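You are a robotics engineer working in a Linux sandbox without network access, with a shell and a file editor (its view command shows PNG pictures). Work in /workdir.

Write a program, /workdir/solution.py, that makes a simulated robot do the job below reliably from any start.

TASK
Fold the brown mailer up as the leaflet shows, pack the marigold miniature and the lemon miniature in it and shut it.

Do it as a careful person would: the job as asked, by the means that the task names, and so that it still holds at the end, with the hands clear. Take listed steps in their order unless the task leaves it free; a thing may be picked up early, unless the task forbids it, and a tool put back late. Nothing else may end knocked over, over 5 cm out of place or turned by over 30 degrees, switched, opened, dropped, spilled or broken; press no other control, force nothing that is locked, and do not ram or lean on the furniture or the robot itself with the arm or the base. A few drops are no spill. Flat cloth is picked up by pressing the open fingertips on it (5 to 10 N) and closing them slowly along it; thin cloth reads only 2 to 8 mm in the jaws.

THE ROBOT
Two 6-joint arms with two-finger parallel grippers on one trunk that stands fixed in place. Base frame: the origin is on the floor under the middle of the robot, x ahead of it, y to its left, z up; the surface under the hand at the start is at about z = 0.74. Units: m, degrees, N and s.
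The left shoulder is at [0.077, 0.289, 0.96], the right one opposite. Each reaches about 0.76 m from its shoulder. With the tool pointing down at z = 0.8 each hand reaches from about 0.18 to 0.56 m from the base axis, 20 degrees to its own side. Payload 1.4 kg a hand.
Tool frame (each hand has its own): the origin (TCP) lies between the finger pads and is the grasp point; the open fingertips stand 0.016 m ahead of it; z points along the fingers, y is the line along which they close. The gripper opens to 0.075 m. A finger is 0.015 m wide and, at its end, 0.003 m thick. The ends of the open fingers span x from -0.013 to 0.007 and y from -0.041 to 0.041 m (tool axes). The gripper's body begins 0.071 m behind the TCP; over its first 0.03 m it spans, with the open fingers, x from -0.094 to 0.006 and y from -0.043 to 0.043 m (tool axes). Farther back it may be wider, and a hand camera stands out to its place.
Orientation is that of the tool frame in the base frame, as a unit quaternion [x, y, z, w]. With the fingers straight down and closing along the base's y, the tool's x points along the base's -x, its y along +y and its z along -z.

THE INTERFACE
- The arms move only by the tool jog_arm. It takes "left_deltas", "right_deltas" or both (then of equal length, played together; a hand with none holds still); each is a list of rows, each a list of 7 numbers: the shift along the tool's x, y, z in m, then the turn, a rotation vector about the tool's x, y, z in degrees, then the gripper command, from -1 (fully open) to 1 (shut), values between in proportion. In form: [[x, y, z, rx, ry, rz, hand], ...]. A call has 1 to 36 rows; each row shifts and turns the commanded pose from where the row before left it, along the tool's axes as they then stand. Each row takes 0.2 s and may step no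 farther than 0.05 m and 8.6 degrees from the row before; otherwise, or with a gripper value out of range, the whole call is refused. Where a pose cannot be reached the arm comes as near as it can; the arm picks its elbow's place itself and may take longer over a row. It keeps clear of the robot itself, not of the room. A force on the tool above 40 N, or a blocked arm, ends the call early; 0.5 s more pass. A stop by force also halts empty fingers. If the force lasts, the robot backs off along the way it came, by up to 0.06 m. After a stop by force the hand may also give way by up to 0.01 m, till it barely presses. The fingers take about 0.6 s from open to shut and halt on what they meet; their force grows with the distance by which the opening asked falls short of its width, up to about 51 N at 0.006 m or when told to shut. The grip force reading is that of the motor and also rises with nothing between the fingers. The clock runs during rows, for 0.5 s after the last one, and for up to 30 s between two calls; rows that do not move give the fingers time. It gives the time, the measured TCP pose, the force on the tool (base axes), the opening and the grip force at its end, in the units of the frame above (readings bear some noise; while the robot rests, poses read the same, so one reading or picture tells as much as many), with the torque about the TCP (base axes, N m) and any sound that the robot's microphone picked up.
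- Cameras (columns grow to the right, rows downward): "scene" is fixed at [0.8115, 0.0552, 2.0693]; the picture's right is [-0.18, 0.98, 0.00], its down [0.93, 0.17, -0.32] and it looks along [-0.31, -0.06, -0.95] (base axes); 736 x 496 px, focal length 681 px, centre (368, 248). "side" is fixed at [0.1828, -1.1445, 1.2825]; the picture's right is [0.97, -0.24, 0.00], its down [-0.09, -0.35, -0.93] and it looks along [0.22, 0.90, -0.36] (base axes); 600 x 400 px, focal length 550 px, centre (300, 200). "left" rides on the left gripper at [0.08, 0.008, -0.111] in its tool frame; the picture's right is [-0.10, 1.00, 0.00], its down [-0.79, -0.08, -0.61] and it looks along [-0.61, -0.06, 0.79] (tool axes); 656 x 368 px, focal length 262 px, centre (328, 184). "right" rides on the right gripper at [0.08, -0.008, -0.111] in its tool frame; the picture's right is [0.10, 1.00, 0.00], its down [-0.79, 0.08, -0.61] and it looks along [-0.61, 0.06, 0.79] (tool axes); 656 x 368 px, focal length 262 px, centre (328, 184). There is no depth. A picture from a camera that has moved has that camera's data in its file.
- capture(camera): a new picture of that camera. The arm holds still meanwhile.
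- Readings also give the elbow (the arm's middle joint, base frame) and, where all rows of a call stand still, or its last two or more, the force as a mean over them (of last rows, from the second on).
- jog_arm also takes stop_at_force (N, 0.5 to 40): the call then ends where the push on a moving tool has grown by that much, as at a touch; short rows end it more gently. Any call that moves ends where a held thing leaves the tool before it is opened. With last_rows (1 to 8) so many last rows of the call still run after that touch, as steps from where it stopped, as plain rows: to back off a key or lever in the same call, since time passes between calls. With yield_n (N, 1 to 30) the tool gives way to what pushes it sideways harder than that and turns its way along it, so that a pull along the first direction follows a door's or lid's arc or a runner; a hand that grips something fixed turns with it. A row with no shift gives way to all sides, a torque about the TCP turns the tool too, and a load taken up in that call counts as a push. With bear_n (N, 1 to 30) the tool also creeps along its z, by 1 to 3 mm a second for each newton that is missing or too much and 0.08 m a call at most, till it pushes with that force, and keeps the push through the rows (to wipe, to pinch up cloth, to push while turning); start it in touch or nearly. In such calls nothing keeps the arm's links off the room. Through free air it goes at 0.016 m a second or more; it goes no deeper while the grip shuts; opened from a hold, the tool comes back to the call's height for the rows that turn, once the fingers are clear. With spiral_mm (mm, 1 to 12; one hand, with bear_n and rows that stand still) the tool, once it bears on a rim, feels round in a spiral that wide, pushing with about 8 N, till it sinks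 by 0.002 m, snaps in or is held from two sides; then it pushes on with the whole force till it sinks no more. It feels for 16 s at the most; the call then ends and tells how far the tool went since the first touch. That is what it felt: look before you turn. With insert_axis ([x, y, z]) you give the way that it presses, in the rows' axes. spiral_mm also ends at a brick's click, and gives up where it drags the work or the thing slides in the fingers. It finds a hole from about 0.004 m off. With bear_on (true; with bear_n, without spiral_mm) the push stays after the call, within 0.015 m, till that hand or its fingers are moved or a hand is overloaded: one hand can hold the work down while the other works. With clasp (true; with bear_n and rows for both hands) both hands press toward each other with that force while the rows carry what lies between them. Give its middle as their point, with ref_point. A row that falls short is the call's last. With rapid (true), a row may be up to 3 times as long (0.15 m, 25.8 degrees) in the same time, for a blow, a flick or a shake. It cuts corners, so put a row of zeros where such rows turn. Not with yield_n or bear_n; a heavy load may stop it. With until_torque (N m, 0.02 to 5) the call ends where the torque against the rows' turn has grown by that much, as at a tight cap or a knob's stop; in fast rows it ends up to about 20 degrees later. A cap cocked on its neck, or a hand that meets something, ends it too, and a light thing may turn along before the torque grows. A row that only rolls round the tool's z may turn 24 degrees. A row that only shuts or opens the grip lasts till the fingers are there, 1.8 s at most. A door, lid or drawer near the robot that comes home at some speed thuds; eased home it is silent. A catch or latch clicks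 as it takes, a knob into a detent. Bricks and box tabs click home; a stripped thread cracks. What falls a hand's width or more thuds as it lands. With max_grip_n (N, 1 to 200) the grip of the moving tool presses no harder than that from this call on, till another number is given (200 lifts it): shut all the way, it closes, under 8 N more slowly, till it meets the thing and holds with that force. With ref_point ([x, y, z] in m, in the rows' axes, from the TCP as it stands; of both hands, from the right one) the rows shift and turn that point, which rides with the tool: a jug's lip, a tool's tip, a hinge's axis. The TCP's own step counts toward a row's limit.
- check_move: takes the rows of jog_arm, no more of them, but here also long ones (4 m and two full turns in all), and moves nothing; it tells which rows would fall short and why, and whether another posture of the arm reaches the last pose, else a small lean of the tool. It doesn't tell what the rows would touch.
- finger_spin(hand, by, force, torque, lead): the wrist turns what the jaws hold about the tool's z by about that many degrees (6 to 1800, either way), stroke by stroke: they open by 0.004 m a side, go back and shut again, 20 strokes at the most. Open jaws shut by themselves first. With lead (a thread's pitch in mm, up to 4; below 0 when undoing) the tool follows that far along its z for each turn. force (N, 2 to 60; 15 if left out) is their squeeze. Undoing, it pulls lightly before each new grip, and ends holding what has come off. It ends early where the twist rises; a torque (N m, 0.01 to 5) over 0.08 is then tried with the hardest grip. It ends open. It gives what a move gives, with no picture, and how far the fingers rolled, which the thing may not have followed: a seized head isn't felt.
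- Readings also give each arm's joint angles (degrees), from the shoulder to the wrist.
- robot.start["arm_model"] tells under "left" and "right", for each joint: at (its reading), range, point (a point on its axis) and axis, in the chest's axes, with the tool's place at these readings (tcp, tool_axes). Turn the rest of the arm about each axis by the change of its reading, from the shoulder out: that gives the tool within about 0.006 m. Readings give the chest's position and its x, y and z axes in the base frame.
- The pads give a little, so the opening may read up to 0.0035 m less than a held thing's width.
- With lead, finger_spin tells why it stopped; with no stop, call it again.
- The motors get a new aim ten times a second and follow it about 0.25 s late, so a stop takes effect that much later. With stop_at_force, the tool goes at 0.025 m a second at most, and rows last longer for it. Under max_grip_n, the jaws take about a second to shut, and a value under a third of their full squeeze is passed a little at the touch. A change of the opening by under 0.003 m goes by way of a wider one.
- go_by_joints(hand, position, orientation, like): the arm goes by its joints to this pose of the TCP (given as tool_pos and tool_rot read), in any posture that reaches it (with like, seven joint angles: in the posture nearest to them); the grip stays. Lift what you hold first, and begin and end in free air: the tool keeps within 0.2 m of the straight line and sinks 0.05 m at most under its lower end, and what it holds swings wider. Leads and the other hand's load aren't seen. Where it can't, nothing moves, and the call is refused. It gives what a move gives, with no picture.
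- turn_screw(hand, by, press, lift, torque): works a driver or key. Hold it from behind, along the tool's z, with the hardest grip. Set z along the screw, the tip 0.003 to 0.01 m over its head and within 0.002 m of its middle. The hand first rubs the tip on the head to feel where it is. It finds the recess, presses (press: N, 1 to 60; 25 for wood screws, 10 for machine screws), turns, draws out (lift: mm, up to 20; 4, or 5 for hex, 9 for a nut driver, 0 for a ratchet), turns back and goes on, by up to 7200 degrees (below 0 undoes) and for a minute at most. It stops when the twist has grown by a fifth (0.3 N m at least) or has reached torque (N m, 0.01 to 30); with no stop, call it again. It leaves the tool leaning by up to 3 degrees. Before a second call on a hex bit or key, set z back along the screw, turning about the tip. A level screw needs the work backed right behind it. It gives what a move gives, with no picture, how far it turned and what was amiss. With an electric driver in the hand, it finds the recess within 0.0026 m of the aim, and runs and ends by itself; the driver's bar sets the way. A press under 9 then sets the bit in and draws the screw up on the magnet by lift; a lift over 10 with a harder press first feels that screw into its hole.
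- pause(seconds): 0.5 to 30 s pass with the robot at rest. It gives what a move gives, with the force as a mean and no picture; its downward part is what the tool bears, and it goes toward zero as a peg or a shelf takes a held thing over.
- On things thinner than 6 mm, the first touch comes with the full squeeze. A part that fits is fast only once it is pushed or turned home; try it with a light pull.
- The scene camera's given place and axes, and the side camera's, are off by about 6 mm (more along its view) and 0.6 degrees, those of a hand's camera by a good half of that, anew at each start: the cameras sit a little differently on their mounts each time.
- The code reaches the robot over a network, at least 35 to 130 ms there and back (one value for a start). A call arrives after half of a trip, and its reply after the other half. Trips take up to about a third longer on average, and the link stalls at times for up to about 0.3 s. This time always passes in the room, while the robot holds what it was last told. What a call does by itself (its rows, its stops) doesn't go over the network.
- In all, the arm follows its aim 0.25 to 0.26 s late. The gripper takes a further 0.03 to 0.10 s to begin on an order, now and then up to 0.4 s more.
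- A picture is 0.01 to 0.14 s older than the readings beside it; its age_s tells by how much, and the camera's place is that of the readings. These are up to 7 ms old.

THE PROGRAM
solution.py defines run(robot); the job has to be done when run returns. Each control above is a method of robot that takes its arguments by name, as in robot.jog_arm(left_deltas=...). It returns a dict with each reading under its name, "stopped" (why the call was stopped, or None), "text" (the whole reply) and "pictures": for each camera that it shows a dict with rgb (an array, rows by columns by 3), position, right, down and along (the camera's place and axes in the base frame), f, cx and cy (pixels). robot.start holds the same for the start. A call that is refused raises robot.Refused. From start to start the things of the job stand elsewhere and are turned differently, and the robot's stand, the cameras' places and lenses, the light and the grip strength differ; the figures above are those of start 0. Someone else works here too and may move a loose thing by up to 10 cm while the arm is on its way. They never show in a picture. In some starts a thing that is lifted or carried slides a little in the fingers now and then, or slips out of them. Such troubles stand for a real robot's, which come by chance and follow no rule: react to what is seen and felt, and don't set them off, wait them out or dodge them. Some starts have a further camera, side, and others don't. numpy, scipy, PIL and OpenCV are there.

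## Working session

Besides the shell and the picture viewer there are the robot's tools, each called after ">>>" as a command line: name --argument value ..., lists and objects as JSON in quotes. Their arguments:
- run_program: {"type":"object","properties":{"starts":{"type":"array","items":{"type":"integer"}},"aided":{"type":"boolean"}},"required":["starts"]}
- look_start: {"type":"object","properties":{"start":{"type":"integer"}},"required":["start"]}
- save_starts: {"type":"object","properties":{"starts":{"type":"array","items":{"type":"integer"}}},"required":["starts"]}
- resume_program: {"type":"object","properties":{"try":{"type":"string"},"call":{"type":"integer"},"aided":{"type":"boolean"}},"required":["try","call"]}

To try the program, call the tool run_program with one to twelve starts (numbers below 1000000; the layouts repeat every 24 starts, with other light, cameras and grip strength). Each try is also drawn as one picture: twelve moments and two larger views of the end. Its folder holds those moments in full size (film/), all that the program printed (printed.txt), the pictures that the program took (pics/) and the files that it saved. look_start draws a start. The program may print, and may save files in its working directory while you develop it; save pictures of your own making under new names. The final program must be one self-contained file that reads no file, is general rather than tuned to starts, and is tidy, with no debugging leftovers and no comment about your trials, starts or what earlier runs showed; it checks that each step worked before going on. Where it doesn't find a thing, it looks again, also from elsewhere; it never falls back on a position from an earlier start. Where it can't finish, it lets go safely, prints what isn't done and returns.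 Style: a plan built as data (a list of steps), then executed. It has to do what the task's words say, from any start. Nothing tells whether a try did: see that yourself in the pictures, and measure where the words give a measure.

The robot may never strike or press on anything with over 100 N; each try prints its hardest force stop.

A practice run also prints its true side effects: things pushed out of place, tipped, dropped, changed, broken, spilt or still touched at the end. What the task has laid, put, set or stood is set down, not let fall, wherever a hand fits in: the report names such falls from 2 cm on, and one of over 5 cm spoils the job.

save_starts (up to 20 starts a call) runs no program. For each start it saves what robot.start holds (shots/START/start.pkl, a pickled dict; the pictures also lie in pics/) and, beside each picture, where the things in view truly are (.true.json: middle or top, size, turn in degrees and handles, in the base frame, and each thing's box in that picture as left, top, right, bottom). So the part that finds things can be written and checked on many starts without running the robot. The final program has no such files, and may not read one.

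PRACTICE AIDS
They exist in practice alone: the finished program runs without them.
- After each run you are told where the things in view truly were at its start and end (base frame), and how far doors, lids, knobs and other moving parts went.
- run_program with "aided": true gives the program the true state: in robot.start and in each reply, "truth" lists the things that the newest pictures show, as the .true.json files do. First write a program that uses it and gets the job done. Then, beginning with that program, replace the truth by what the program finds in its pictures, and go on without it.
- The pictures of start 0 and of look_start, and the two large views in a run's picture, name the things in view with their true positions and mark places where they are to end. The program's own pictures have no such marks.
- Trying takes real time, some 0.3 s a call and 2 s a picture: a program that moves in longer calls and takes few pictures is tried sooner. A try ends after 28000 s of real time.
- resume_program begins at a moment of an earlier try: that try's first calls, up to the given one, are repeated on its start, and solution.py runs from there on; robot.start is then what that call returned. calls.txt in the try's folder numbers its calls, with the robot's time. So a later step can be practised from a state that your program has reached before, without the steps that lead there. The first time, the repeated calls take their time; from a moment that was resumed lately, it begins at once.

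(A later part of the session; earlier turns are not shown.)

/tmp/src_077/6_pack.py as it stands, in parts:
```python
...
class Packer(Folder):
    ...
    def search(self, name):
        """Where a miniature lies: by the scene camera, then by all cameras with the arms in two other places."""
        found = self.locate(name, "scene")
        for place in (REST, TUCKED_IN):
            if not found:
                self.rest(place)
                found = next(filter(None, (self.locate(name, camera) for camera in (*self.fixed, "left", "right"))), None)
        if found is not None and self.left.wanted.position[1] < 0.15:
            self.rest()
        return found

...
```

```bash
cd /workdir; cat src/6_pack.py; cat > off/ends.py <<'E'
"ends.py run: for each start, a picture with the miniatures packed and the last picture"
import sys,glob,json,cv2,numpy as np
T=[]
def crop(f,tag):
    j=json.load(open(f[:-3]+'json')); R=np.array([j[k] for k in('right','down','along')]); l=R@(np.array([0.41,0,0.79])-j['position']); c=l[:2]/l[2]*j['f']+[j['cx'],j['cy']]; k=120/(0.15/l[2]*j['f'])
    i=cv2.warpAffine(cv2.imread(f),np.array([[k,0,120-k*c[0]],[0,k,120-k*c[1]]]),(240,240),flags=cv2.INTER_CUBIC); i=(255*(i/255)**0.7).astype('u1'); cv2.putText(i,tag,(3,12),0,0.45,(0,255,255)); return i
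for d in sorted(glob.glob(f'/workdir/runs/{sys.argv[1]}_start*'),key=lambda d:int(d.split('start')[-1])):
    F=sorted(glob.glob(d+'/pics/*_scene.png'),key=lambda f:int(f.split('/')[-1].split('_')[0])); s=d.split('start')[-1]
    back=6+4*open(d+'/printed.txt').read().count('shut the lid:')
    T+=[crop(F[-min(back,len(F))],s+' before the lid'),crop(F[-1],s+' end')]
T+=[T[0]*0]*(-len(T)%6); cv2.imwrite('/workdir/v/b.jpg',np.vstack([np.hstack(T[i:i+6]) for i in range(0,len(T),6)]))
E
python off/ends.py 077
```

```text
# ---------------------------------------------------------------- the miniatures

# Each painting: its ground, the band across its foot, and blots given by colour, middle and half axes in mm
Painting = namedtuple("Painting", "ground band blots")
PAINTINGS = {
    "marigold": Painting((220, 208, 135), (63, 115, 168), (
        ((224, 224, 224), (0, -21), (10, 10)), ((211, 97, 48), (0, 16.5), (14, 14)),
        ((110, 49, 30), (0, 16.5), (5.5, 5.5)), ((70, 125, 70), (8, -4), (6, 4)))),
    "lemon": Painting((210, 182, 190), (52, 115, 99), (
        ((215, 215, 215), (0, -17.5), (22, 11)), ((215, 195, 47), (-7, -9), (11, 8.5)),
        ((215, 195, 47), (6, -13.5), (11, 8.5)), ((70, 125, 90), (8, 6), (4, 7)))),
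}
MINIATURE = vec(0.052, 0.074, 0.016)


def hues(rgb):
    """Colour in terms that the light shifts but does not scale."""
    r, g, b = np.moveaxis(np.log(rgb), -1, 0)
    return np.stack([1.6 * (r - g), g - b, 0.4 * (r + g)], -1).astype(np.float32)


def painted(painting, yaw, cell):
    """A miniature as seen from above, with a dark margin, and the mask that holds both."""
    steps = np.arange(-round(0.05 / cell), round(0.05 / cell) + 1) * cell * 1000
    x, y = np.moveaxis(np.stack(np.meshgrid(steps, steps, indexing="ij"), -1) @ yawed(yaw)[:2, :2], -1, 0)
    beyond = np.maximum(abs(x) - 500 * MINIATURE[0], abs(y) - 500 * MINIATURE[1])
    rgb = np.where((y < -16.5)[..., None], painting.band, painting.ground).astype(np.float32)
    for colour, (mx, my), (rx, ry) in painting.blots:
        rgb[np.hypot((x - mx) / rx, (y - my) / ry) < 1] = colour
    rgb[beyond > 0] = 95
    return hues(cv2.GaussianBlur(rgb, (0, 0), 0.003 / cell) + 6), (beyond < 3).astype(np.float32)


def match_painting(view, painting, centre, halves, height, cell, yaws):
    """The best score (1 is perfect), x, y and yaw of a painting on a level patch of a view."""
    xs, ys = (np.arange(c - half - 0.05, c + half + 0.05 + 2 * cell, cell) for c, half in zip(centre, halves))
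    pixels = view.pixels(np.stack([*np.meshgrid(xs, ys, indexing="ij"), np.full((len(xs), len(ys)), height)], -1)).astype(np.float32)
    image = hues(cv2.GaussianBlur(cv2.remap(view.smooth, pixels, None, cv2.INTER_LINEAR, borderValue=(90, 90, 90)), (0, 0), 0.0025 / cell))
    found = []
    for yaw in yaws:
        shape, mask = painted(painting, yaw, cell)
        shape = (shape - shape[mask > 0].mean(0)) * mask[..., None]
        sums = [cv2.matchTemplate(np.ascontiguousarray(layer), mask, cv2.TM_CCORR) for layer in (*np.moveaxis(image, -1, 0), (image ** 2).sum(-1))]
        variance = sums[3] - sum(total ** 2 for total in sums[:3]) / mask.sum()
        scores = (2 * cv2.matchTemplate(image, shape, cv2.TM_CCORR) - variance) / (shape ** 2).sum()
        i, j = np.unravel_index(scores.argmax(), scores.shape)
        found.append((scores.max(), xs[i + len(mask) // 2], ys[j + len(mask) // 2], yaw))
    return max(found)


def find_painting(view, painting, centre=(0.45, 0), halves=(0.25, 0.6), height=TABLE + MINIATURE[2]):
    _, x, y, yaw = match_painting(view, painting, centre, halves, height, 0.003, range(-180, 180, 12))
    return match_painting(view, painting, (x, y), (0.008, 0.008), height, 0.001, np.arange(yaw - 12, yaw + 12.1, 1.5))


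GRASP = At(0, -3, 0, (0, -32, -90), 75)
CAMERA_CORNER = vec(0.1, 0, -0.12)
IN_THE_TRAY = 35
OVER_THE_TRAY = At(10, -48, 100, (0, -14, -90), 75)
BESIDE_THE_TRAY = At(170, -30, 100, GRASP.lean, 64)


class Packer(Folder):
    def __init__(self, robot):
        super().__init__(robot)
        self.slots = {}    # for each miniature, the hand whose half of the tray it goes to

    def locate(self, name, camera, enough=0.68, **where):
        score, x, y, yaw = find_painting(self.view(camera), PAINTINGS[name], **where)
        return Frame(x=x, y=y, yaw=yaw) if score > enough else None

    def search(self, name):
        """Where a miniature lies: by the scene camera, then by all cameras with the arms in two other places."""
        found = self.locate(name, "scene")
        for place in (REST, TUCKED_IN):
            if not found:
                self.rest(place)
                found = next(filter(None, (self.locate(name, camera) for camera in (*self.fixed, "left", "right"))), None)
        if found is not None and self.left.wanted.position[1] < 0.15:
            self.rest()
        return found

    def find(self, name):
        place = self.search(name)
        if not place:
            raise Trouble(f"the {name} miniature is nowhere to be seen")
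        return place

    def in_tray(self, place):
        return self.locked and (abs(self.mailer.axes.T @ (place.centre - self.mailer.centre)) < (0.07, 0.036, 1)).all()

    def graspable(self, hand, place):
        """The miniature's frame, turned so that the hand best reaches it from its -v end; None if it cannot."""
        def ease(frame):
            pose = hand.pose_at(GRASP, frame)
            x, y, _ = pose.position + pose.axes @ CAMERA_CORNER
            room = min(x - 0.22, 0.58 - abs(y), abs(y - self.mailer["y"]) - 0.17 if self.mailer["back"] > 30 else 1)
            return min(hand.margin(pose), hand.margin(hand.pose_at(GRASP._replace(z=60), frame)), 4 + 500 * room)

        best = max((Frame(place, yaw=place["yaw"] + turn) for turn in (0, 180)), key=ease)
        return best if ease(best) > 4 else None

    def slide(self, hand, place, goal):
        """Press a fingertip on a miniature and draw it a little toward a place."""
        start, shift = place.centre + UP * MINIATURE[2], goal.centre - place.centre
        shift *= min(1, 0.07 / np.linalg.norm(shift))
        hand.go(hand.upright(start + 0.05 * UP), hand.upright(start + 0.012 * UP), step=FAST)
        hand.settle()
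        hand.go(hand.upright(start), hand.upright(start, -5 * UP), hand.upright(start + shift, 2 * unit(shift) - 5 * UP), step=CREEP)
        hand.go(hand.upright(hand.fingertips), hand.upright(hand.fingertips + 0.05 * UP), step=SLOW)

    def reach_for(self, name, place):
        """Bring a hand over a miniature, till its own camera agrees on where that lies."""
        for _ in range(6):
            hand = self.left if place["y"] > self.mailer["y"] else self.right
            frame = self.graspable(hand, place)
            if frame:
                hand.go(*(hand.pose_at(GRASP._replace(z=z), frame) for z in (90, 60)), step=FAST)
                hand.settle()
                seen = self.locate(name, hand.name, centre=place.centre, halves=(0.12, 0.12))
                if seen and seen.near(place, 0.015, 10):
                    return hand, Frame(seen, yaw=frame["yaw"] + wrap(seen["yaw"] - place["yaw"]))
            else:
                self.slide(hand, place, Frame(x=0.44, y=hand.sign * 0.36))
                seen = None
            if not seen:
                self.rest()
            place = seen or self.find(name)
        raise Trouble(f"could not get a hand to the {name} miniature")

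    def pick(self, name, place):
        """Gives the hand that holds the miniature; its load is its place when the miniature stands on the table."""
        hand, frame = self.reach_for(name, place)
        with hand.working_in(frame):
            hand.go(GRASP._replace(z=28))
            hold = GRASP._replace(z=hand.feel(*GRASP[:2], GRASP.lean, GRASP.gap) + 2)
            hand.go(hold, step=CREEP)
            hand.grip(0, max_grip_n=35)
            hand.load = hold._replace(gap=0)
            self.carry(hand, dict(z=25), step=SLOW)
        return hand

    def holds_miniature(self, hand):
        return hand.load and abs(hand.opening - 1000 * MINIATURE[0]) < 5

    def carry(self, hand, *places, **options):
        if self.holds_miniature(hand):
            hand.go(*(hand.load._replace(**place) for place in places), carrying=True, **options)
        if not self.holds_miniature(hand):
            raise Slip("the jaws do not hold the miniature")

    def set_down(self, hand, u=0, v=0, floor=0):
        hold = hand.load._replace(u=u, v=v)
        hand.go(hold._replace(z=hand.feel(u, v, hold.lean, level=hold.z + floor)))
        hand.grip(64, max_grip_n=200)
        hand.load = None
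        hand.go(hold._replace(v=v - 4, z=30, gap=64), hold._replace(v=v - 14, z=80, gap=64), step=0.012)

    def put_aside(self, hand):
        spots = [(x, hand.sign * y) for y in (0.36, 0.4, 0.44, 0.48) for x in (0.45, 0.49, 0.53)]
        x, y = max(spots, key=lambda spot: min(self.room_at(*spot), 0.12))
        with hand.working_in(Frame(x=x, y=y, yaw=-90)):
            self.carry(hand, dict(z=25))
            self.set_down(hand)
        self.rest()

    def room_at(self, x, y):
        """How far a place lies from what the blank and the hands will sweep."""
        outline = RIM[::3, :2] / 1000
        frames = [self.mailer.toward(self.sideways if self.mailer["lying"] else HOME, t) for t in np.linspace(0, 1, 8)]
        swept = np.vstack([outline @ frame.axes[:2, :2].T + frame.centre[:2] for frame in frames])
        return min(np.linalg.norm(swept - (x, y), axis=1).min(), abs(y) - 0.2)

    def set_aside(self, name):
        """Move a miniature out of the way if it lies in it."""
        place = self.find(name)
        if self.room_at(place["x"], place["y"]) < 0.08:
            self.put_aside(self.pick(name, place))

    def put_in(self, hand, name):
        taken = [owner for other, owner in self.slots.items() if other != name]
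        self.slots[name] = self.other(hand) if hand in taken else hand
        u = IN_THE_TRAY if self.slots[name] is hand else -IN_THE_TRAY
        self.carry(hand, dict(u=190, v=-25, z=30))
        self.look()
        self.carry(hand, dict(u=150, v=-20, z=78), dict(u=u, v=-8, z=78))
        hand.settle()
        self.set_down(hand, u, -4, floor=1.5)

    def seen_in_tray(self, hand, name):
        hand.go(OVER_THE_TRAY)
        seen = self.locate(name, hand.name, enough=0.4, centre=self.mailer.centre, halves=(0.07, 0.1))
        hand.go(BESIDE_THE_TRAY)
        return seen and self.in_tray(seen)

    def pack(self, name):
        place = self.search(name)
        if place and not self.in_tray(place):
            hand = self.pick(name, place)
            self.put_in(hand, name)
        else:
            hand = self.slots.get(name, self.right)
            hand.go(BESIDE_THE_TRAY)
        if not self.seen_in_tray(hand, name):
            raise Trouble(f"the {name} miniature is not in the tray")
        self.face_mailer("back", "lid")
```

View /workdir/v/b.jpg

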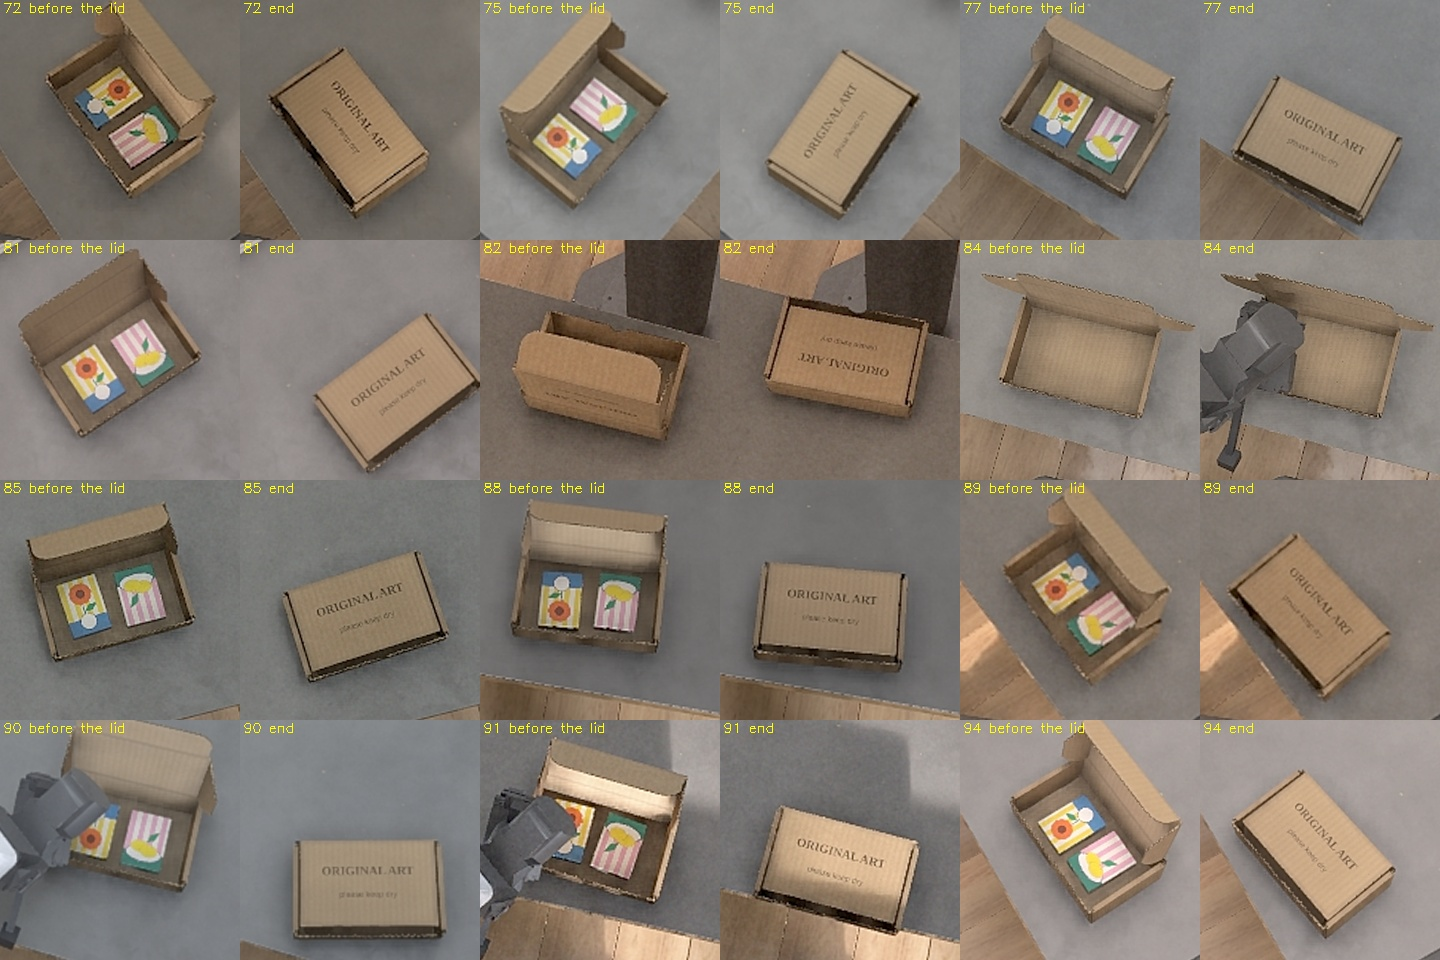

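```bash
cd /workdir; cp dev/core.py solution.py; python -m pyflakes solution.py 2>&1 | head; python -c "import ast;ast.parse(open('solution.py').read())"
```

```text
python3.13: No module named pyflakes
```

>>> run_program --starts '[97,98,100,102,103,104,107,110,111,116,117,119]' --aided false

```text
start 97: the program ran to its end; ended at 1001 s after 630 calls; force stops 0; side effects: none; picture: runs/078_start97/film.png
truly, at the start (base frame, m): brown mailer middle [0.503, -0.051, 0.741], turned -53.0 degrees; marigold miniature middle [0.434, 0.288, 0.748], turned 136.0 degrees; brown mailer inside top [0.506, -0.049, 0.742], turned -53.0 degrees; lemon miniature middle [0.513, -0.344, 0.748], turned -2.0 degrees; brown mailer left inner wall middle [0.398, 0.09, 0.741], turned to 0.0 degrees (shut 90.0, open 0.0); brown mailer left front ear middle [0.373, -0.009, 0.741], turned to -0.0 degrees (shut 90.0, open 0.0); brown mailer left wall top middle [0.415, 0.067, 0.741], turned to 0.0 degrees (shut 90.0, open 0.0); brown mailer left outer wall middle [0.433, 0.044, 0.741], turned to -0.0 degrees (shut 90.0, open 0.0); brown mailer left back ear middle [0.5, 0.086, 0.741], turned to 0.0 degrees (shut 90.0, open 0.0); brown mailer front wall middle [0.439, -0.099, 0.741], turned to 0.0 degrees (shut 90.0, open 0.0); brown mailer left lid wing middle [0.571, 0.128, 0.741], turned to 0.0 degrees (shut 90.0, open 0.0); brown mailer back wall middle [0.568, -0.003, 0.741], turned to -0.0 degrees (shut 90.0, open 0.0)
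truly, at the end (base frame, m): brown mailer right wall top middle [0.427, -0.1, 0.795], turned to 87.0 degrees (shut 90.0, open 0.0); brown mailer right front ear middle [0.396, -0.103, 0.768], turned to 89.4 degrees (shut 90.0, open 0.0); brown mailer left wall top middle [0.406, 0.077, 0.795], turned to 86.9 degrees (shut 90.0, open 0.0); brown mailer right outer wall middle [0.428, -0.102, 0.768], turned to 89.5 degrees (shut 90.0, open 0.0); brown mailer right inner wall middle [0.427, -0.097, 0.769], turned to 92.2 degrees (shut 90.0, open 0.0); brown mailer left front ear middle [0.375, 0.073, 0.768], turned to 89.4 degrees (shut 90.0, open 0.0); brown mailer right lid wing middle [0.433, -0.093, 0.773], turned to 88.9 degrees (shut 90.0, open 0.0); brown mailer left outer wall middle [0.406, 0.079, 0.768], turned to 89.5 degrees (shut 90.0, open 0.0); brown mailer left inner wall middle [0.407, 0.074, 0.769], turned to 92.5 degrees (shut 90.0, open 0.0); brown mailer left lid wing middle [0.413, 0.071, 0.773], turned to 88.7 degrees (shut 90.0, open 0.0); brown mailer front wall middle [0.362, -0.018, 0.768], turned to 86.7 degrees (shut 90.0, open 0.0); brown mailer tuck flap middle [0.369, -0.017, 0.767], turned to 80.3 degrees (shut 90.0, open 0.0); brown mailer lid middle [0.424, -0.011, 0.793], turned to 98.3 degrees (shut 90.0, open 0.0)
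truly, parts that move: brown mailer left inner wall turns from 90 (shut) to 0 (open) degrees: 0 at the start, 0 to 108.2 on the way, 92.5 at the end; brown mailer left front ear turns from 90 (shut) to 0 (open) degrees: -0 at the start, -22.3 to 149.4 on the way, 89.4 at the end; brown mailer left wall top turns from 90 (shut) to 0 (open) degrees: 0 at the start, -0.8 to 94.6 on the way, 86.9 at the end; brown mailer left outer wall turns from 90 (shut) to 0 (open) degrees: -0 at the start, -0.3 to 90.5 on the way, 89.5 at the end; brown mailer left back ear turns from 90 (shut) to 0 (open) degrees: 0 at the start, -6.4 to 148.9 on the way, 89.4 at the end; brown mailer front wall turns from 90 (shut) to 0 (open) degrees: 0 at the start, -0.5 to 150.6 on the way, 86.7 at the end; brown mailer left lid wing turns from 90 (shut) to 0 (open) degrees: 0 at the start, 0 to 168.9 on the way, 88.7 at the end; brown mailer back wall turns from 90 (shut) to 0 (open) degrees: -0 at the start, -0.1 to 143.4 on the way, 83.9 at the end
Trouble in trying to pack the marigold miniature: the jaws do not hold the miniature

start 98: the program ran to its end; ended at 1052 s after 633 calls; force stops 0; side effects: none; picture: runs/078_start98/film.png
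truly, at the start (base frame, m): brown mailer middle [0.476, 0.084, 0.741], turned -109.0 degrees; marigold miniature middle [0.52, 0.394, 0.748], turned 122.0 degrees; brown mailer inside top [0.48, 0.082, 0.742], turned -109.0 degrees; lemon miniature middle [0.527, -0.284, 0.748], turned -139.0 degrees; brown mailer left front ear middle [0.438, 0.215, 0.741], turned to -0.0 degrees (shut 90.0, open 0.0)
truly, at the end (base frame, m): brown mailer middle [0.39, 0.018, 0.741], turned -86.0 degrees; brown mailer left wall top middle [0.384, 0.107, 0.795], turned to 88.2 degrees (shut 90.0, open 0.0); brown mailer left front ear middle [0.352, 0.104, 0.768], turned to 89.4 degrees (shut 90.0, open 0.0); brown mailer left outer wall middle [0.384, 0.109, 0.768], turned to 89.5 degrees (shut 90.0, open 0.0); brown mailer left inner wall middle [0.384, 0.104, 0.769], turned to 91.6 degrees (shut 90.0, open 0.0); brown mailer left lid wing middle [0.391, 0.101, 0.773], turned to 88.3 degrees (shut 90.0, open 0.0); brown mailer right wall top middle [0.396, -0.071, 0.795], turned to 86.7 degrees (shut 90.0, open 0.0); brown mailer right front ear middle [0.363, -0.073, 0.768], turned to 89.4 degrees (shut 90.0, open 0.0); brown mailer right outer wall middle [0.396, -0.073, 0.768], turned to 89.4 degrees (shut 90.0, open 0.0); brown mailer right inner wall middle [0.395, -0.068, 0.769], turned to 92.5 degrees (shut 90.0, open 0.0); brown mailer right lid wing middle [0.401, -0.064, 0.773], turned to 88.9 degrees (shut 90.0, open 0.0); brown mailer lid middle [0.397, 0.018, 0.793], turned to 98.2 degrees (shut 90.0, open 0.0)
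truly, parts that move: brown mailer left front ear turns from 90 (shut) to 0 (open) degrees: -0 at the start, -16.3 to 146.3 on the way, 89.4 at the end; brown mailer left inner wall turns from 90 (shut) to 0 (open) degrees: 0 at the start, 0 to 106.9 on the way, 91.6 at the end; brown mailer left wall top turns from 90 (shut) to 0 (open) degrees: 0 at the start, -0.8 to 97.9 on the way, 88.2 at the end; brown mailer left outer wall turns from 90 (shut) to 0 (open) degrees: -0 at the start, -1.3 to 90.5 on the way, 89.5 at the end; brown mailer front wall turns from 90 (shut) to 0 (open) degrees: 0 at the start, 0 to 148.5 on the way, 85.1 at the end; brown mailer right inner wall turns from 90 (shut) to 0 (open) degrees: 0 at the start, 0 to 101 on the way, 92.5 at the end; brown mailer right wall top turns from 90 (shut) to 0 (open) degrees: 0 at the start, -0.4 to 94.7 on the way, 86.7 at the end; brown mailer left back ear turns from 90 (shut) to 0 (open) degrees: 0 at the start, -2.8 to 151.9 on the way, 89.4 at the end
Trouble in trying to pack the lemon miniature: stopped in row 9 (right hand): the held thing left the tool; the commanded pose is now the measured one

start 100: the program ran to its end; ended at 965 s after 584 calls; force stops 0; side effects: none; picture: runs/078_start100/film.png
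truly, at the start (base frame, m): brown mailer middle [0.454, 0.009, 0.741], turned -48.0 degrees; marigold miniature middle [0.494, 0.406, 0.748], turned 73.0 degrees; brown mailer inside top [0.456, 0.012, 0.742], turned -48.0 degrees; lemon miniature middle [0.462, -0.319, 0.748], turned -31.0 degrees; brown mailer front wall middle [0.394, -0.045, 0.741], turned to 0.0 degrees (shut 90.0, open 0.0); brown mailer left front ear middle [0.32, 0.039, 0.741], turned to -0.0 degrees (shut 90.0, open 0.0); brown mailer left inner wall middle [0.335, 0.139, 0.741], turned to 0.0 degrees (shut 90.0, open 0.0); brown mailer left wall top middle [0.354, 0.118, 0.741], turned to 0.0 degrees (shut 90.0, open 0.0); brown mailer right front ear middle [0.47, -0.127, 0.741], turned to -0.0 degrees (shut 90.0, open 0.0); brown mailer left outer wall middle [0.374, 0.096, 0.741], turned to -0.0 degrees (shut 90.0, open 0.0); brown mailer left back ear middle [0.437, 0.145, 0.741], turned to 0.0 degrees (shut 90.0, open 0.0); brown mailer right outer wall middle [0.533, -0.078, 0.741], turned to -0.0 degrees (shut 90.0, open 0.0); brown mailer right wall top middle [0.553, -0.1, 0.741], turned to 0.0 degrees (shut 90.0, open 0.0); brown mailer left lid wing middle [0.504, 0.194, 0.741], turned to 0.0 degrees (shut 90.0, open 0.0); brown mailer back wall middle [0.513, 0.063, 0.741], turned to -0.0 degrees (shut 90.0, open 0.0); brown mailer right inner wall middle [0.572, -0.121, 0.741], turned to 0.0 degrees (shut 90.0, open 0.0)
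truly, at the end (base frame, m): brown mailer left wall top middle [0.4, 0.095, 0.795], turned to 88.4 degrees (shut 90.0, open 0.0); brown mailer right wall top middle [0.4, -0.083, 0.795], turned to 87.1 degrees (shut 90.0, open 0.0); brown mailer left front ear middle [0.367, 0.095, 0.768], turned to 89.4 degrees (shut 90.0, open 0.0); brown mailer left outer wall middle [0.4, 0.097, 0.768], turned to 89.5 degrees (shut 90.0, open 0.0); brown mailer right front ear middle [0.368, -0.083, 0.768], turned to 89.4 degrees (shut 90.0, open 0.0); brown mailer left inner wall middle [0.4, 0.092, 0.769], turned to 91.6 degrees (shut 90.0, open 0.0); brown mailer left lid wing middle [0.405, 0.089, 0.773], turned to 88.1 degrees (shut 90.0, open 0.0); brown mailer right outer wall middle [0.4, -0.085, 0.768], turned to 89.4 degrees (shut 90.0, open 0.0); brown mailer right inner wall middle [0.4, -0.08, 0.769], turned to 92.1 degrees (shut 90.0, open 0.0); brown mailer right lid wing middle [0.406, -0.077, 0.773], turned to 89.0 degrees (shut 90.0, open 0.0)
truly, parts that move: brown mailer front wall turns from 90 (shut) to 0 (open) degrees: 0 at the start, 0 to 148.8 on the way, 84.9 at the end; brown mailer left front ear turns from 90 (shut) to 0 (open) degrees: -0 at the start, -17.2 to 143.9 on the way, 89.4 at the end; brown mailer left inner wall turns from 90 (shut) to 0 (open) degrees: 0 at the start, -0.1 to 106.8 on the way, 91.6 at the end; brown mailer left wall top turns from 90 (shut) to 0 (open) degrees: 0 at the start, -0.9 to 97.1 on the way, 88.4 at the end; brown mailer right front ear turns from 90 (shut) to 0 (open) degrees: -0 at the start, -17.2 to 146.1 on the way, 89.4 at the end; brown mailer left outer wall turns from 90 (shut) to 0 (open) degrees: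 -0 at the start, -0.5 to 90.5 on the way, 89.5 at the end; brown mailer left back ear turns from 90 (shut) to 0 (open) degrees: 0 at the start, -4.1 to 150.9 on the way, 89.4 at the end; brown mailer right outer wall turns from 90 (shut) to 0 (open) degrees: -0 at the start, -0.7 to 90.5 on the way, 89.4 at the end

start 102: the program ran to its end; ended at 1030 s after 644 calls; force stops 0; side effects: none; picture: runs/078_start102/film.png
truly, at the start (base frame, m): brown mailer middle [0.421, 0.023, 0.741], turned -48.0 degrees; marigold miniature middle [0.371, 0.352, 0.748], turned 119.0 degrees; brown mailer inside top [0.424, 0.026, 0.742], turned -48.0 degrees; lemon miniature middle [0.361, -0.411, 0.748], turned -116.0 degrees; brown mailer right front ear middle [0.436, -0.113, 0.741], turned to -0.0 degrees (shut 90.0, open 0.0); brown mailer front wall middle [0.361, -0.03, 0.741], turned to 0.0 degrees (shut 90.0, open 0.0); brown mailer left inner wall middle [0.304, 0.155, 0.741], turned to 0.0 degrees (shut 90.0, open 0.0); brown mailer left wall top middle [0.323, 0.133, 0.741], turned to 0.0 degrees (shut 90.0, open 0.0); brown mailer left outer wall middle [0.342, 0.111, 0.741], turned to -0.0 degrees (shut 90.0, open 0.0); brown mailer left front ear middle [0.287, 0.054, 0.741], turned to -0.0 degrees (shut 90.0, open 0.0); brown mailer left back ear middle [0.406, 0.159, 0.741], turned to 0.0 degrees (shut 90.0, open 0.0); brown mailer right outer wall middle [0.499, -0.065, 0.741], turned to -0.0 degrees (shut 90.0, open 0.0); brown mailer right wall top middle [0.518, -0.087, 0.741], turned to 0.0 degrees (shut 90.0, open 0.0); brown mailer right inner wall middle [0.537, -0.109, 0.741], turned to 0.0 degrees (shut 90.0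, open 0.0); brown mailer left lid wing middle [0.474, 0.207, 0.741], turned to 0.0 degrees (shut 90.0, open 0.0); brown mailer back wall middle [0.481, 0.076, 0.741], turned to -0.0 degrees (shut 90.0, open 0.0)
truly, at the end (base frame, m): brown mailer middle [0.425, 0.012, 0.741], turned -91.0 degrees; marigold miniature middle [0.425, 0.047, 0.75], turned 89.0 degrees; brown mailer inside top [0.429, 0.012, 0.742], turned -91.0 degrees; lemon miniature middle [0.367, -0.407, 0.748], turned -116.0 degrees; brown mailer left lid wing middle [0.491, 0.113, 0.849], turned to 1.2 degrees (shut 90.0, open 0.0); brown mailer left wall top middle [0.427, 0.101, 0.795], turned to 86.5 degrees (shut 90.0, open 0.0); brown mailer left front ear middle [0.394, 0.101, 0.769], turned to 89.4 degrees (shut 90.0, open 0.0); brown mailer right lid wing middle [0.486, -0.092, 0.849], turned to 1.1 degrees (shut 90.0, open 0.0); brown mailer left outer wall middle [0.427, 0.103, 0.768], turned to 89.4 degrees (shut 90.0, open 0.0); brown mailer left inner wall middle [0.427, 0.098, 0.769], turned to 92.7 degrees (shut 90.0, open 0.0); brown mailer right wall top middle [0.423, -0.077, 0.795], turned to 87.7 degrees (shut 90.0, open 0.0); brown mailer right front ear middle [0.39, -0.076, 0.769], turned to 89.4 degrees (shut 90.0, open 0.0); brown mailer left back ear middle [0.46, 0.1, 0.769], turned to 89.4 degrees (shut 90.0, open 0.0); brown mailer right outer wall middle [0.423, -0.079, 0.768], turned to 89.4 degrees (shut 90.0, open 0.0); brown mailer right inner wall middle [0.423, -0.074, 0.769], turned to 91.7 degrees (shut 90.0, open 0.0); brown mailer right back ear middle [0.456, -0.077, 0.769], turned to 89.4 degrees (shut 90.0, open 0.0)
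truly, parts that move: brown mailer right front ear turns from 90 (shut) to 0 (open) degrees: -0 at the start, -18.1 to 151 on the way, 89.4 at the end; brown mailer front wall turns from 90 (shut) to 0 (open) degrees: 0 at the start, 0 to 149 on the way, 84.2 at the end; brown mailer left inner wall turns from 90 (shut) to 0 (open) degrees: 0 at the start, -0.3 to 107.3 on the way, 92.7 at the end; brown mailer left wall top turns from 90 (shut) to 0 (open) degrees: 0 at the start, -0.7 to 88.1 on the way, 86.5 at the end; brown mailer left outer wall turns from 90 (shut) to 0 (open) degrees: -0 at the start, -0.7 to 90.5 on the way, 89.4 at the end; brown mailer left front ear turns from 90 (shut) to 0 (open) degrees: -0 at the start, -18.1 to 145.6 on the way, 89.4 at the end; brown mailer left back ear turns from 90 (shut) to 0 (open) degrees: 0 at the start, -2.3 to 146.9 on the way, 89.4 at the end; brown mailer right outer wall turns from 90 (shut) to 0 (open) degrees: -0 at the start, -0.8 to 90.7 on the way, 89.4 at the end
Trouble in trying to fold the back wall: the finger did not meet the flap's edge
Trouble in trying to pack the lemon miniature: could not get a hand to the lemon miniature
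Trouble in trying to pack the lemon miniature: could not get a hand to the lemon miniature
Trouble in trying to pack the lemon miniature: could not get a hand to the lemon miniature
Trouble in trying to pack the lemon miniature: could not get a hand to the lemon miniature
Not done: pack the lemon miniature; fold the left wing; fold the right wing; fold the tuck flap; fold the lid forward; shut the lid

start 103: the program ran to its end; ended at 1005 s after 608 calls; force stops 0; side effects: none; picture: runs/078_start103/film.png
truly, at the start (base frame, m): brown mailer middle [0.395, -0.053, 0.741], turned -111.0 degrees; marigold miniature middle [0.473, 0.331, 0.748], turned -75.0 degrees; brown mailer inside top [0.398, -0.054, 0.742], turned -111.0 degrees; lemon miniature middle [0.493, -0.232, 0.75], turned 100.0 degrees; brown mailer right outer wall middle [0.352, -0.163, 0.741], turned to -0.0 degrees (shut 90.0, open 0.0); brown mailer right wall top middle [0.342, -0.19, 0.741], turned to 0.0 degrees (shut 90.0, open 0.0); brown mailer right inner wall middle [0.331, -0.217, 0.741], turned to 0.0 degrees (shut 90.0, open 0.0); brown mailer right back ear middle [0.428, -0.185, 0.741], turned to -0.0 degrees (shut 90.0, open 0.0); brown mailer right front ear middle [0.281, -0.129, 0.741], turned to -0.0 degrees (shut 90.0, open 0.0); brown mailer back wall middle [0.47, -0.082, 0.741], turned to 0.0 degrees (shut 90.0, open 0.0); brown mailer front wall middle [0.32, -0.024, 0.741], turned to 0.0 degrees (shut 90.0, open 0.0); brown mailer right lid wing middle [0.508, -0.207, 0.741], turned to -0.1 degrees (shut 90.0, open 0.0); brown mailer lid middle [0.544, -0.111, 0.741], turned to -0.0 degrees (shut 90.0, open 0.0); brown mailer left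 front ear middle [0.361, 0.08, 0.741], turned to 0.0 degrees (shut 90.0, open 0.0); brown mailer left outer wall middle [0.437, 0.057, 0.741], turned to 0.0 degrees (shut 90.0, open 0.0); brown mailer left back ear middle [0.509, 0.023, 0.741], turned to 0.0 degrees (shut 90.0, open 0.0)
truly, at the end (base frame, m): brown mailer middle [0.412, 0.016, 0.741], turned -86.0 degrees; brown mailer left wall top middle [0.406, 0.105, 0.795], turned to 88.7 degrees (shut 90.0, open 0.0); brown mailer left front ear middle [0.374, 0.103, 0.768], turned to 89.4 degrees (shut 90.0, open 0.0); brown mailer left outer wall middle [0.406, 0.107, 0.768], turned to 89.5 degrees (shut 90.0, open 0.0); brown mailer right wall top middle [0.418, -0.072, 0.795], turned to 87.7 degrees (shut 90.0, open 0.0); brown mailer left inner wall middle [0.406, 0.102, 0.769], turned to 91.3 degrees (shut 90.0, open 0.0); brown mailer left lid wing middle [0.412, 0.1, 0.773], turned to 88.0 degrees (shut 90.0, open 0.0); brown mailer right front ear middle [0.386, -0.074, 0.768], turned to 89.4 degrees (shut 90.0, open 0.0); brown mailer right outer wall middle [0.418, -0.074, 0.768], turned to 89.4 degrees (shut 90.0, open 0.0); brown mailer right inner wall middle [0.418, -0.069, 0.769], turned to 91.6 degrees (shut 90.0, open 0.0); brown mailer right lid wing middle [0.423, -0.066, 0.773], turned to 88.9 degrees (shut 90.0, open 0.0); brown mailer lid middle [0.419, 0.017, 0.793], turned to 98.1 degrees (shut 90.0, open 0.0); brown mailer front wall middle [0.356, 0.013, 0.768], turned to 85.5 degrees (shut 90.0, open 0.0); brown mailer tuck flap middle [0.364, 0.013, 0.767], turned to 80.5 degrees (shut 90.0, open 0.0)
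truly, parts that move: brown mailer right outer wall turns from 90 (shut) to 0 (open) degrees: -0 at the start, -0.7 to 90.5 on the way, 89.4 at the end; brown mailer right wall top turns from 90 (shut) to 0 (open) degrees: 0 at the start, 0 to 101.4 on the way, 87.7 at the end; brown mailer right inner wall turns from 90 (shut) to 0 (open) degrees: 0 at the start, 0 to 107 on the way, 91.6 at the end; brown mailer right back ear turns from 90 (shut) to 0 (open) degrees: -0 at the start, -3.3 to 154 on the way, 89.4 at the end; brown mailer right front ear turns from 90 (shut) to 0 (open) degrees: -0 at the start, -22.1 to 146.1 on the way, 89.4 at the end; brown mailer back wall turns from 90 (shut) to 0 (open) degrees: 0 at the start, -0.1 to 142.6 on the way, 84.1 at the end; brown mailer front wall turns from 90 (shut) to 0 (open) degrees: 0 at the start, -0.1 to 150.5 on the way, 85.5 at the end; brown mailer right lid wing turns from 90 (shut) to 0 (open) degrees: -0.1 at the start, -0.1 to 167 on the way, 88.9 at the end

start 104: the program ran to its end; ended at 1068 s after 645 calls; force stops 0; side effects: none; picture: runs/078_start104/film.png
truly, at the start (base frame, m): brown mailer middle [0.361, 0.083, 0.741], turned -81.0 degrees; marigold miniature middle [0.314, 0.395, 0.748], turned 54.0 degrees; brown mailer inside top [0.365, 0.084, 0.742], turned -81.0 degrees; lemon miniature middle [0.48, -0.251, 0.748], turned -134.0 degrees; brown mailer left outer wall middle [0.342, 0.2, 0.741], turned to -0.0 degrees (shut 90.0, open 0.0); brown mailer left wall top middle [0.338, 0.228, 0.741], turned to 0.0 degrees (shut 90.0, open 0.0); brown mailer right front ear middle [0.302, -0.04, 0.741], turned to -0.0 degrees (shut 90.0, open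 0.0); brown mailer left inner wall middle [0.333, 0.257, 0.741], turned to 0.0 degrees (shut 90.0, open 0.0); brown mailer right wall top middle [0.385, -0.062, 0.741], turned to 0.0 degrees (shut 90.0, open 0.0); brown mailer right inner wall middle [0.39, -0.091, 0.741], turned to 0.0 degrees (shut 90.0, open 0.0); brown mailer right outer wall middle [0.38, -0.033, 0.741], turned to -0.0 degrees (shut 90.0, open 0.0); brown mailer left front ear middle [0.266, 0.181, 0.741], turned to -0.0 degrees (shut 90.0, open 0.0); brown mailer left back ear middle [0.421, 0.206, 0.741], turned to 0.0 degrees (shut 90.0, open 0.0); brown mailer right back ear middle [0.457, -0.014, 0.741], turned to 0.0 degrees (shut 90.0, open 0.0); brown mailer front wall middle [0.282, 0.07, 0.741], turned to 0.0 degrees (shut 90.0, open 0.0); brown mailer back wall middle [0.441, 0.096, 0.741], turned to -0.0 degrees (shut 90.0, open 0.0)
truly, at the end (base frame, m): brown mailer right wall top middle [0.408, -0.082, 0.795], turned to 86.9 degrees (shut 90.0, open 0.0); brown mailer left wall top middle [0.399, 0.096, 0.795], turned to 85.2 degrees (shut 90.0, open 0.0); brown mailer right front ear middle [0.375, -0.083, 0.768], turned to 89.4 degrees (shut 90.0, open 0.0); brown mailer right outer wall middle [0.408, -0.084, 0.768], turned to 89.4 degrees (shut 90.0, open 0.0); brown mailer left front ear middle [0.367, 0.094, 0.768], turned to 89.4 degrees (shut 90.0, open 0.0); brown mailer right inner wall middle [0.407, -0.079, 0.769], turned to 92.3 degrees (shut 90.0, open 0.0); brown mailer left outer wall middle [0.399, 0.098, 0.768], turned to 89.5 degrees (shut 90.0, open 0.0); brown mailer right lid wing middle [0.413, -0.075, 0.773], turned to 88.9 degrees (shut 90.0, open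 0.0); brown mailer left inner wall middle [0.399, 0.093, 0.769], turned to 94.7 degrees (shut 90.0, open 0.0); brown mailer left lid wing middle [0.405, 0.09, 0.773], turned to 88.1 degrees (shut 90.0, open 0.0); brown mailer front wall middle [0.348, 0.004, 0.768], turned to 85.5 degrees (shut 90.0, open 0.0); brown mailer tuck flap middle [0.355, 0.005, 0.767], turned to 80.3 degrees (shut 90.0, open 0.0)
truly, parts that move: brown mailer left outer wall turns from 90 (shut) to 0 (open) degrees: -0 at the start, -0.8 to 90.5 on the way, 89.5 at the end; brown mailer left wall top turns from 90 (shut) to 0 (open) degrees: 0 at the start, -0.9 to 94.3 on the way, 85.2 at the end; brown mailer right front ear turns from 90 (shut) to 0 (open) degrees: -0 at the start, -18.3 to 146.5 on the way, 89.4 at the end; brown mailer left inner wall turns from 90 (shut) to 0 (open) degrees: 0 at the start, 0 to 108.2 on the way, 94.7 at the end; brown mailer right wall top turns from 90 (shut) to 0 (open) degrees: 0 at the start, 0 to 93.4 on the way, 86.9 at the end; brown mailer right inner wall turns from 90 (shut) to 0 (open) degrees: 0 at the start, 0 to 106.2 on the way, 92.3 at the end; brown mailer right outer wall turns from 90 (shut) to 0 (open) degrees: -0 at the start, -0.8 to 90.5 on the way, 89.4 at the end; brown mailer left front ear turns from 90 (shut) to 0 (open) degrees: -0 at the start, -18.3 to 147.9 on the way, 89.4 at the end
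Trouble in trying to fold the back wall: the finger did not meet the flap's edge

start 107: the program ran to its end; ended at 1039 s after 656 calls; force stops 0; side effects: none; picture: runs/078_start107/film.png
truly, at the start (base frame, m): brown mailer middle [0.461, 0.082, 0.741], turned -88.0 degrees; marigold miniature middle [0.535, 0.353, 0.748], turned -55.0 degrees; brown mailer inside top [0.465, 0.082, 0.742], turned -88.0 degrees; lemon miniature middle [0.468, -0.236, 0.748], turned 50.0 degrees; brown mailer left inner wall middle [0.455, 0.258, 0.741], turned to 0.0 degrees (shut 90.0, open 0.0); brown mailer left front ear middle [0.378, 0.191, 0.741], turned to -0.0 degrees (shut 90.0, open 0.0); brown mailer left wall top middle [0.456, 0.229, 0.741], turned to 0.0 degrees (shut 90.0, open 0.0); brown mailer right inner wall middle [0.468, -0.094, 0.741], turned to 0.0 degrees (shut 90.0, open 0.0)
truly, at the end (base frame, m): brown mailer middle [0.395, -0.014, 0.741], turned -87.0 degrees; brown mailer right wall top middle [0.399, -0.103, 0.795], turned to 88.6 degrees (shut 90.0, open 0.0); brown mailer left wall top middle [0.39, 0.074, 0.795], turned to 87.5 degrees (shut 90.0, open 0.0); brown mailer right front ear middle [0.368, -0.104, 0.768], turned to 89.4 degrees (shut 90.0, open 0.0); brown mailer right outer wall middle [0.399, -0.105, 0.768], turned to 89.5 degrees (shut 90.0, open 0.0); brown mailer left front ear middle [0.359, 0.073, 0.768], turned to 89.4 degrees (shut 90.0, open 0.0); brown mailer right inner wall middle [0.399, -0.1, 0.769], turned to 90.6 degrees (shut 90.0, open 0.0); brown mailer left outer wall middle [0.39, 0.077, 0.768], turned to 89.5 degrees (shut 90.0, open 0.0); brown mailer right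 lid wing middle [0.404, -0.097, 0.773], turned to 88.9 degrees (shut 90.0, open 0.0); brown mailer left inner wall middle [0.39, 0.072, 0.769], turned to 92.5 degrees (shut 90.0, open 0.0); brown mailer left lid wing middle [0.396, 0.069, 0.773], turned to 88.0 degrees (shut 90.0, open 0.0); brown mailer front wall middle [0.34, -0.017, 0.768], turned to 87.2 degrees (shut 90.0, open 0.0); brown mailer tuck flap middle [0.346, -0.017, 0.767], turned to 80.6 degrees (shut 90.0, open 0.0); brown mailer lid middle [0.401, -0.014, 0.793], turned to 98.1 degrees (shut 90.0, open 0.0)
truly, parts that move: brown mailer left inner wall turns from 90 (shut) to 0 (open) degrees: 0 at the start, 0 to 108.1 on the way, 92.5 at the end; brown mailer left front ear turns from 90 (shut) to 0 (open) degrees: -0 at the start, -20.9 to 151.9 on the way, 89.4 at the end; brown mailer left wall top turns from 90 (shut) to 0 (open) degrees: 0 at the start, -0.8 to 102.4 on the way, 87.5 at the end; brown mailer right inner wall turns from 90 (shut) to 0 (open) degrees: 0 at the start, 0 to 107.6 on the way, 90.6 at the end; brown mailer left outer wall turns from 90 (shut) to 0 (open) degrees: -0 at the start, -0.4 to 90.5 on the way, 89.5 at the end; brown mailer left back ear turns from 90 (shut) to 0 (open) degrees: 0 at the start, -10.1 to 156.3 on the way, 89.4 at the end; brown mailer front wall turns from 90 (shut) to 0 (open) degrees: 0 at the start, -0.4 to 150.1 on the way, 87.2 at the end; brown mailer right wall top turns from 90 (shut) to 0 (open) degrees: 0 at the start, 0 to 101 on the way, 88.6 at the end
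Trouble in trying to fold the back wall: the finger did not meet the flap's edge

start 110: the program ran to its end; ended at 1034 s after 650 calls; force stops 0; side effects: none; picture: runs/078_start110/film.png
truly, at the start (base frame, m): brown mailer middle [0.453, 0.104, 0.741], turned -116.0 degrees; marigold miniature middle [0.501, 0.44, 0.748], turned 69.0 degrees; brown mailer inside top [0.457, 0.102, 0.742], turned -116.0 degrees; lemon miniature middle [0.416, -0.217, 0.748], turned 54.0 degrees; brown mailer right front ear middle [0.333, 0.038, 0.741], turned to -0.0 degrees (shut 90.0, open 0.0); brown mailer right inner wall middle [0.376, -0.054, 0.741], turned to 0.0 degrees (shut 90.0, open 0.0); brown mailer right wall top middle [0.388, -0.028, 0.741], turned to 0.0 degrees (shut 90.0, open 0.0); brown mailer right outer wall middle [0.401, -0.002, 0.741], turned to -0.0 degrees (shut 90.0, open 0.0); brown mailer front wall middle [0.381, 0.139, 0.741], turned to 0.0 degrees (shut 90.0, open 0.0); brown mailer right back ear middle [0.475, -0.031, 0.741], turned to 0.0 degrees (shut 90.0, open 0.0); brown mailer back wall middle [0.526, 0.068, 0.741], turned to -0.0 degrees (shut 90.0, open 0.0); brown mailer right lid wing middle [0.553, -0.059, 0.741], turned to 0.0 degrees (shut 90.0, open 0.0); brown mailer left front ear middle [0.431, 0.239, 0.741], turned to -0.0 degrees (shut 90.0, open 0.0); brown mailer lid middle [0.597, 0.034, 0.741], turned to -0.0 degrees (shut 90.0, open 0.0); brown mailer left outer wall middle [0.505, 0.21, 0.741], turned to -0.0 degrees (shut 90.0, open 0.0); brown mailer left back ear middle [0.573, 0.17, 0.741], turned to 0.0 degrees (shut 90.0, open 0.0)
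truly, at the end (base frame, m): brown mailer right wall top middle [0.406, -0.089, 0.795], turned to 88.9 degrees (shut 90.0, open 0.0); brown mailer right front ear middle [0.374, -0.089, 0.768], turned to 89.4 degrees (shut 90.0, open 0.0); brown mailer left wall top middle [0.407, 0.088, 0.795], turned to 88.2 degrees (shut 90.0, open 0.0); brown mailer right outer wall middle [0.406, -0.092, 0.768], turned to 89.4 degrees (shut 90.0, open 0.0); brown mailer right inner wall middle [0.406, -0.086, 0.769], turned to 90.4 degrees (shut 90.0, open 0.0); brown mailer left front ear middle [0.375, 0.088, 0.768], turned to 89.4 degrees (shut 90.0, open 0.0); brown mailer right lid wing middle [0.412, -0.083, 0.773], turned to 88.9 degrees (shut 90.0, open 0.0); brown mailer left outer wall middle [0.407, 0.091, 0.768], turned to 89.5 degrees (shut 90.0, open 0.0); brown mailer left inner wall middle [0.407, 0.086, 0.769], turned to 91.7 degrees (shut 90.0, open 0.0); brown mailer left lid wing middle [0.413, 0.082, 0.773], turned to 88.7 degrees (shut 90.0, open 0.0); brown mailer front wall middle [0.351, 0.0, 0.768], turned to 85.4 degrees (shut 90.0, open 0.0); brown mailer lid middle [0.413, -0.001, 0.793], turned to 98.2 degrees (shut 90.0, open 0.0); brown mailer tuck flap middle [0.358, 0.0, 0.767], turned to 80.5 degrees (shut 90.0, open 0.0)
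truly, parts that move: brown mailer right front ear turns from 90 (shut) to 0 (open) degrees: -0 at the start, -17.3 to 151.9 on the way, 89.4 at the end; brown mailer right inner wall turns from 90 (shut) to 0 (open) degrees: 0 at the start, 0 to 97.5 on the way, 90.4 at the end; brown mailer right wall top turns from 90 (shut) to 0 (open) degrees: 0 at the start, 0 to 100.8 on the way, 88.9 at the end; brown mailer right outer wall turns from 90 (shut) to 0 (open) degrees: -0 at the start, -0.2 to 90.5 on the way, 89.4 at the end; brown mailer front wall turns from 90 (shut) to 0 (open) degrees: 0 at the start, -0.5 to 148.8 on the way, 85.4 at the end; brown mailer right back ear turns from 90 (shut) to 0 (open) degrees: 0 at the start, -10.9 to 151.5 on the way, 89.4 at the end; brown mailer back wall turns from 90 (shut) to 0 (open) degrees: -0 at the start, -0.1 to 143.7 on the way, 84.1 at the end; brown mailer right lid wing turns from 90 (shut) to 0 (open) degrees: 0 at the start, -0.1 to 166.7 on the way, 88.9 at the end
Trouble in trying to roll and lock the right wall: the finger did not meet the flap's edge

start 111: the program ran to its end; ended at 1085 s after 681 calls; force stops 0; side effects: none; picture: runs/078_start111/film.png
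truly, at the start (base frame, m): brown mailer middle [0.448, 0.161, 0.741], turned -147.0 degrees; marigold miniature middle [0.417, 0.376, 0.748], turned -105.0 degrees; brown mailer inside top [0.45, 0.157, 0.742], turned -147.0 degrees; lemon miniature middle [0.537, -0.193, 0.748], turned -67.0 degrees; brown mailer left front ear middle [0.5, 0.287, 0.741], turned to -0.0 degrees (shut 90.0, open 0.0); brown mailer front wall middle [0.405, 0.228, 0.741], turned to 0.0 degrees (shut 90.0, open 0.0)
truly, at the end (base frame, m): brown mailer middle [0.417, -0.001, 0.741], turned -83.0 degrees; brown mailer right wall top middle [0.428, -0.089, 0.795], turned to 87.6 degrees (shut 90.0, open 0.0); brown mailer left wall top middle [0.407, 0.087, 0.795], turned to 86.2 degrees (shut 90.0, open 0.0); brown mailer right front ear middle [0.395, -0.093, 0.769], turned to 89.4 degrees (shut 90.0, open 0.0); brown mailer left front ear middle [0.374, 0.083, 0.769], turned to 89.4 degrees (shut 90.0, open 0.0); brown mailer right outer wall middle [0.428, -0.091, 0.768], turned to 89.4 degrees (shut 90.0, open 0.0); brown mailer left outer wall middle [0.407, 0.089, 0.768], turned to 89.5 degrees (shut 90.0, open 0.0); brown mailer right inner wall middle [0.427, -0.086, 0.769], turned to 91.7 degrees (shut 90.0, open 0.0); brown mailer left inner wall middle [0.407, 0.085, 0.769], turned to 93.7 degrees (shut 90.0, open 0.0); brown mailer left lid wing middle [0.414, 0.082, 0.773], turned to 88.2 degrees (shut 90.0, open 0.0); brown mailer right lid wing middle [0.433, -0.083, 0.773], turned to 88.9 degrees (shut 90.0, open 0.0); brown mailer right back ear middle [0.46, -0.085, 0.769], turned to 89.4 degrees (shut 90.0, open 0.0); brown mailer front wall middle [0.362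, -0.008, 0.768], turned to 84.2 degrees (shut 90.0, open 0.0); brown mailer tuck flap middle [0.369, -0.007, 0.767], turned to 80.3 degrees (shut 90.0, open 0.0)
truly, parts that move: brown mailer left front ear turns from 90 (shut) to 0 (open) degrees: -0 at the start, -12.4 to 145 on the way, 89.4 at the end; brown mailer front wall turns from 90 (shut) to 0 (open) degrees: 0 at the start, -0.4 to 147 on the way, 84.2 at the end; brown mailer right front ear turns from 90 (shut) to 0 (open) degrees: -0 at the start, -12.4 to 142.6 on the way, 89.4 at the end; brown mailer right outer wall turns from 90 (shut) to 0 (open) degrees: -0 at the start, -0.7 to 90.5 on the way, 89.4 at the end; brown mailer left outer wall turns from 90 (shut) to 0 (open) degrees: -0 at the start, -0.7 to 90.5 on the way, 89.5 at the end; brown mailer right wall top turns from 90 (shut) to 0 (open) degrees: 0 at the start, 0 to 93 on the way, 87.6 at the end; brown mailer left wall top turns from 90 (shut) to 0 (open) degrees: 0 at the start, -0.6 to 92.1 on the way, 86.2 at the end; brown mailer right inner wall turns from 90 (shut) to 0 (open) degrees: 0 at the start, -1 to 105 on the way, 91.7 at the end
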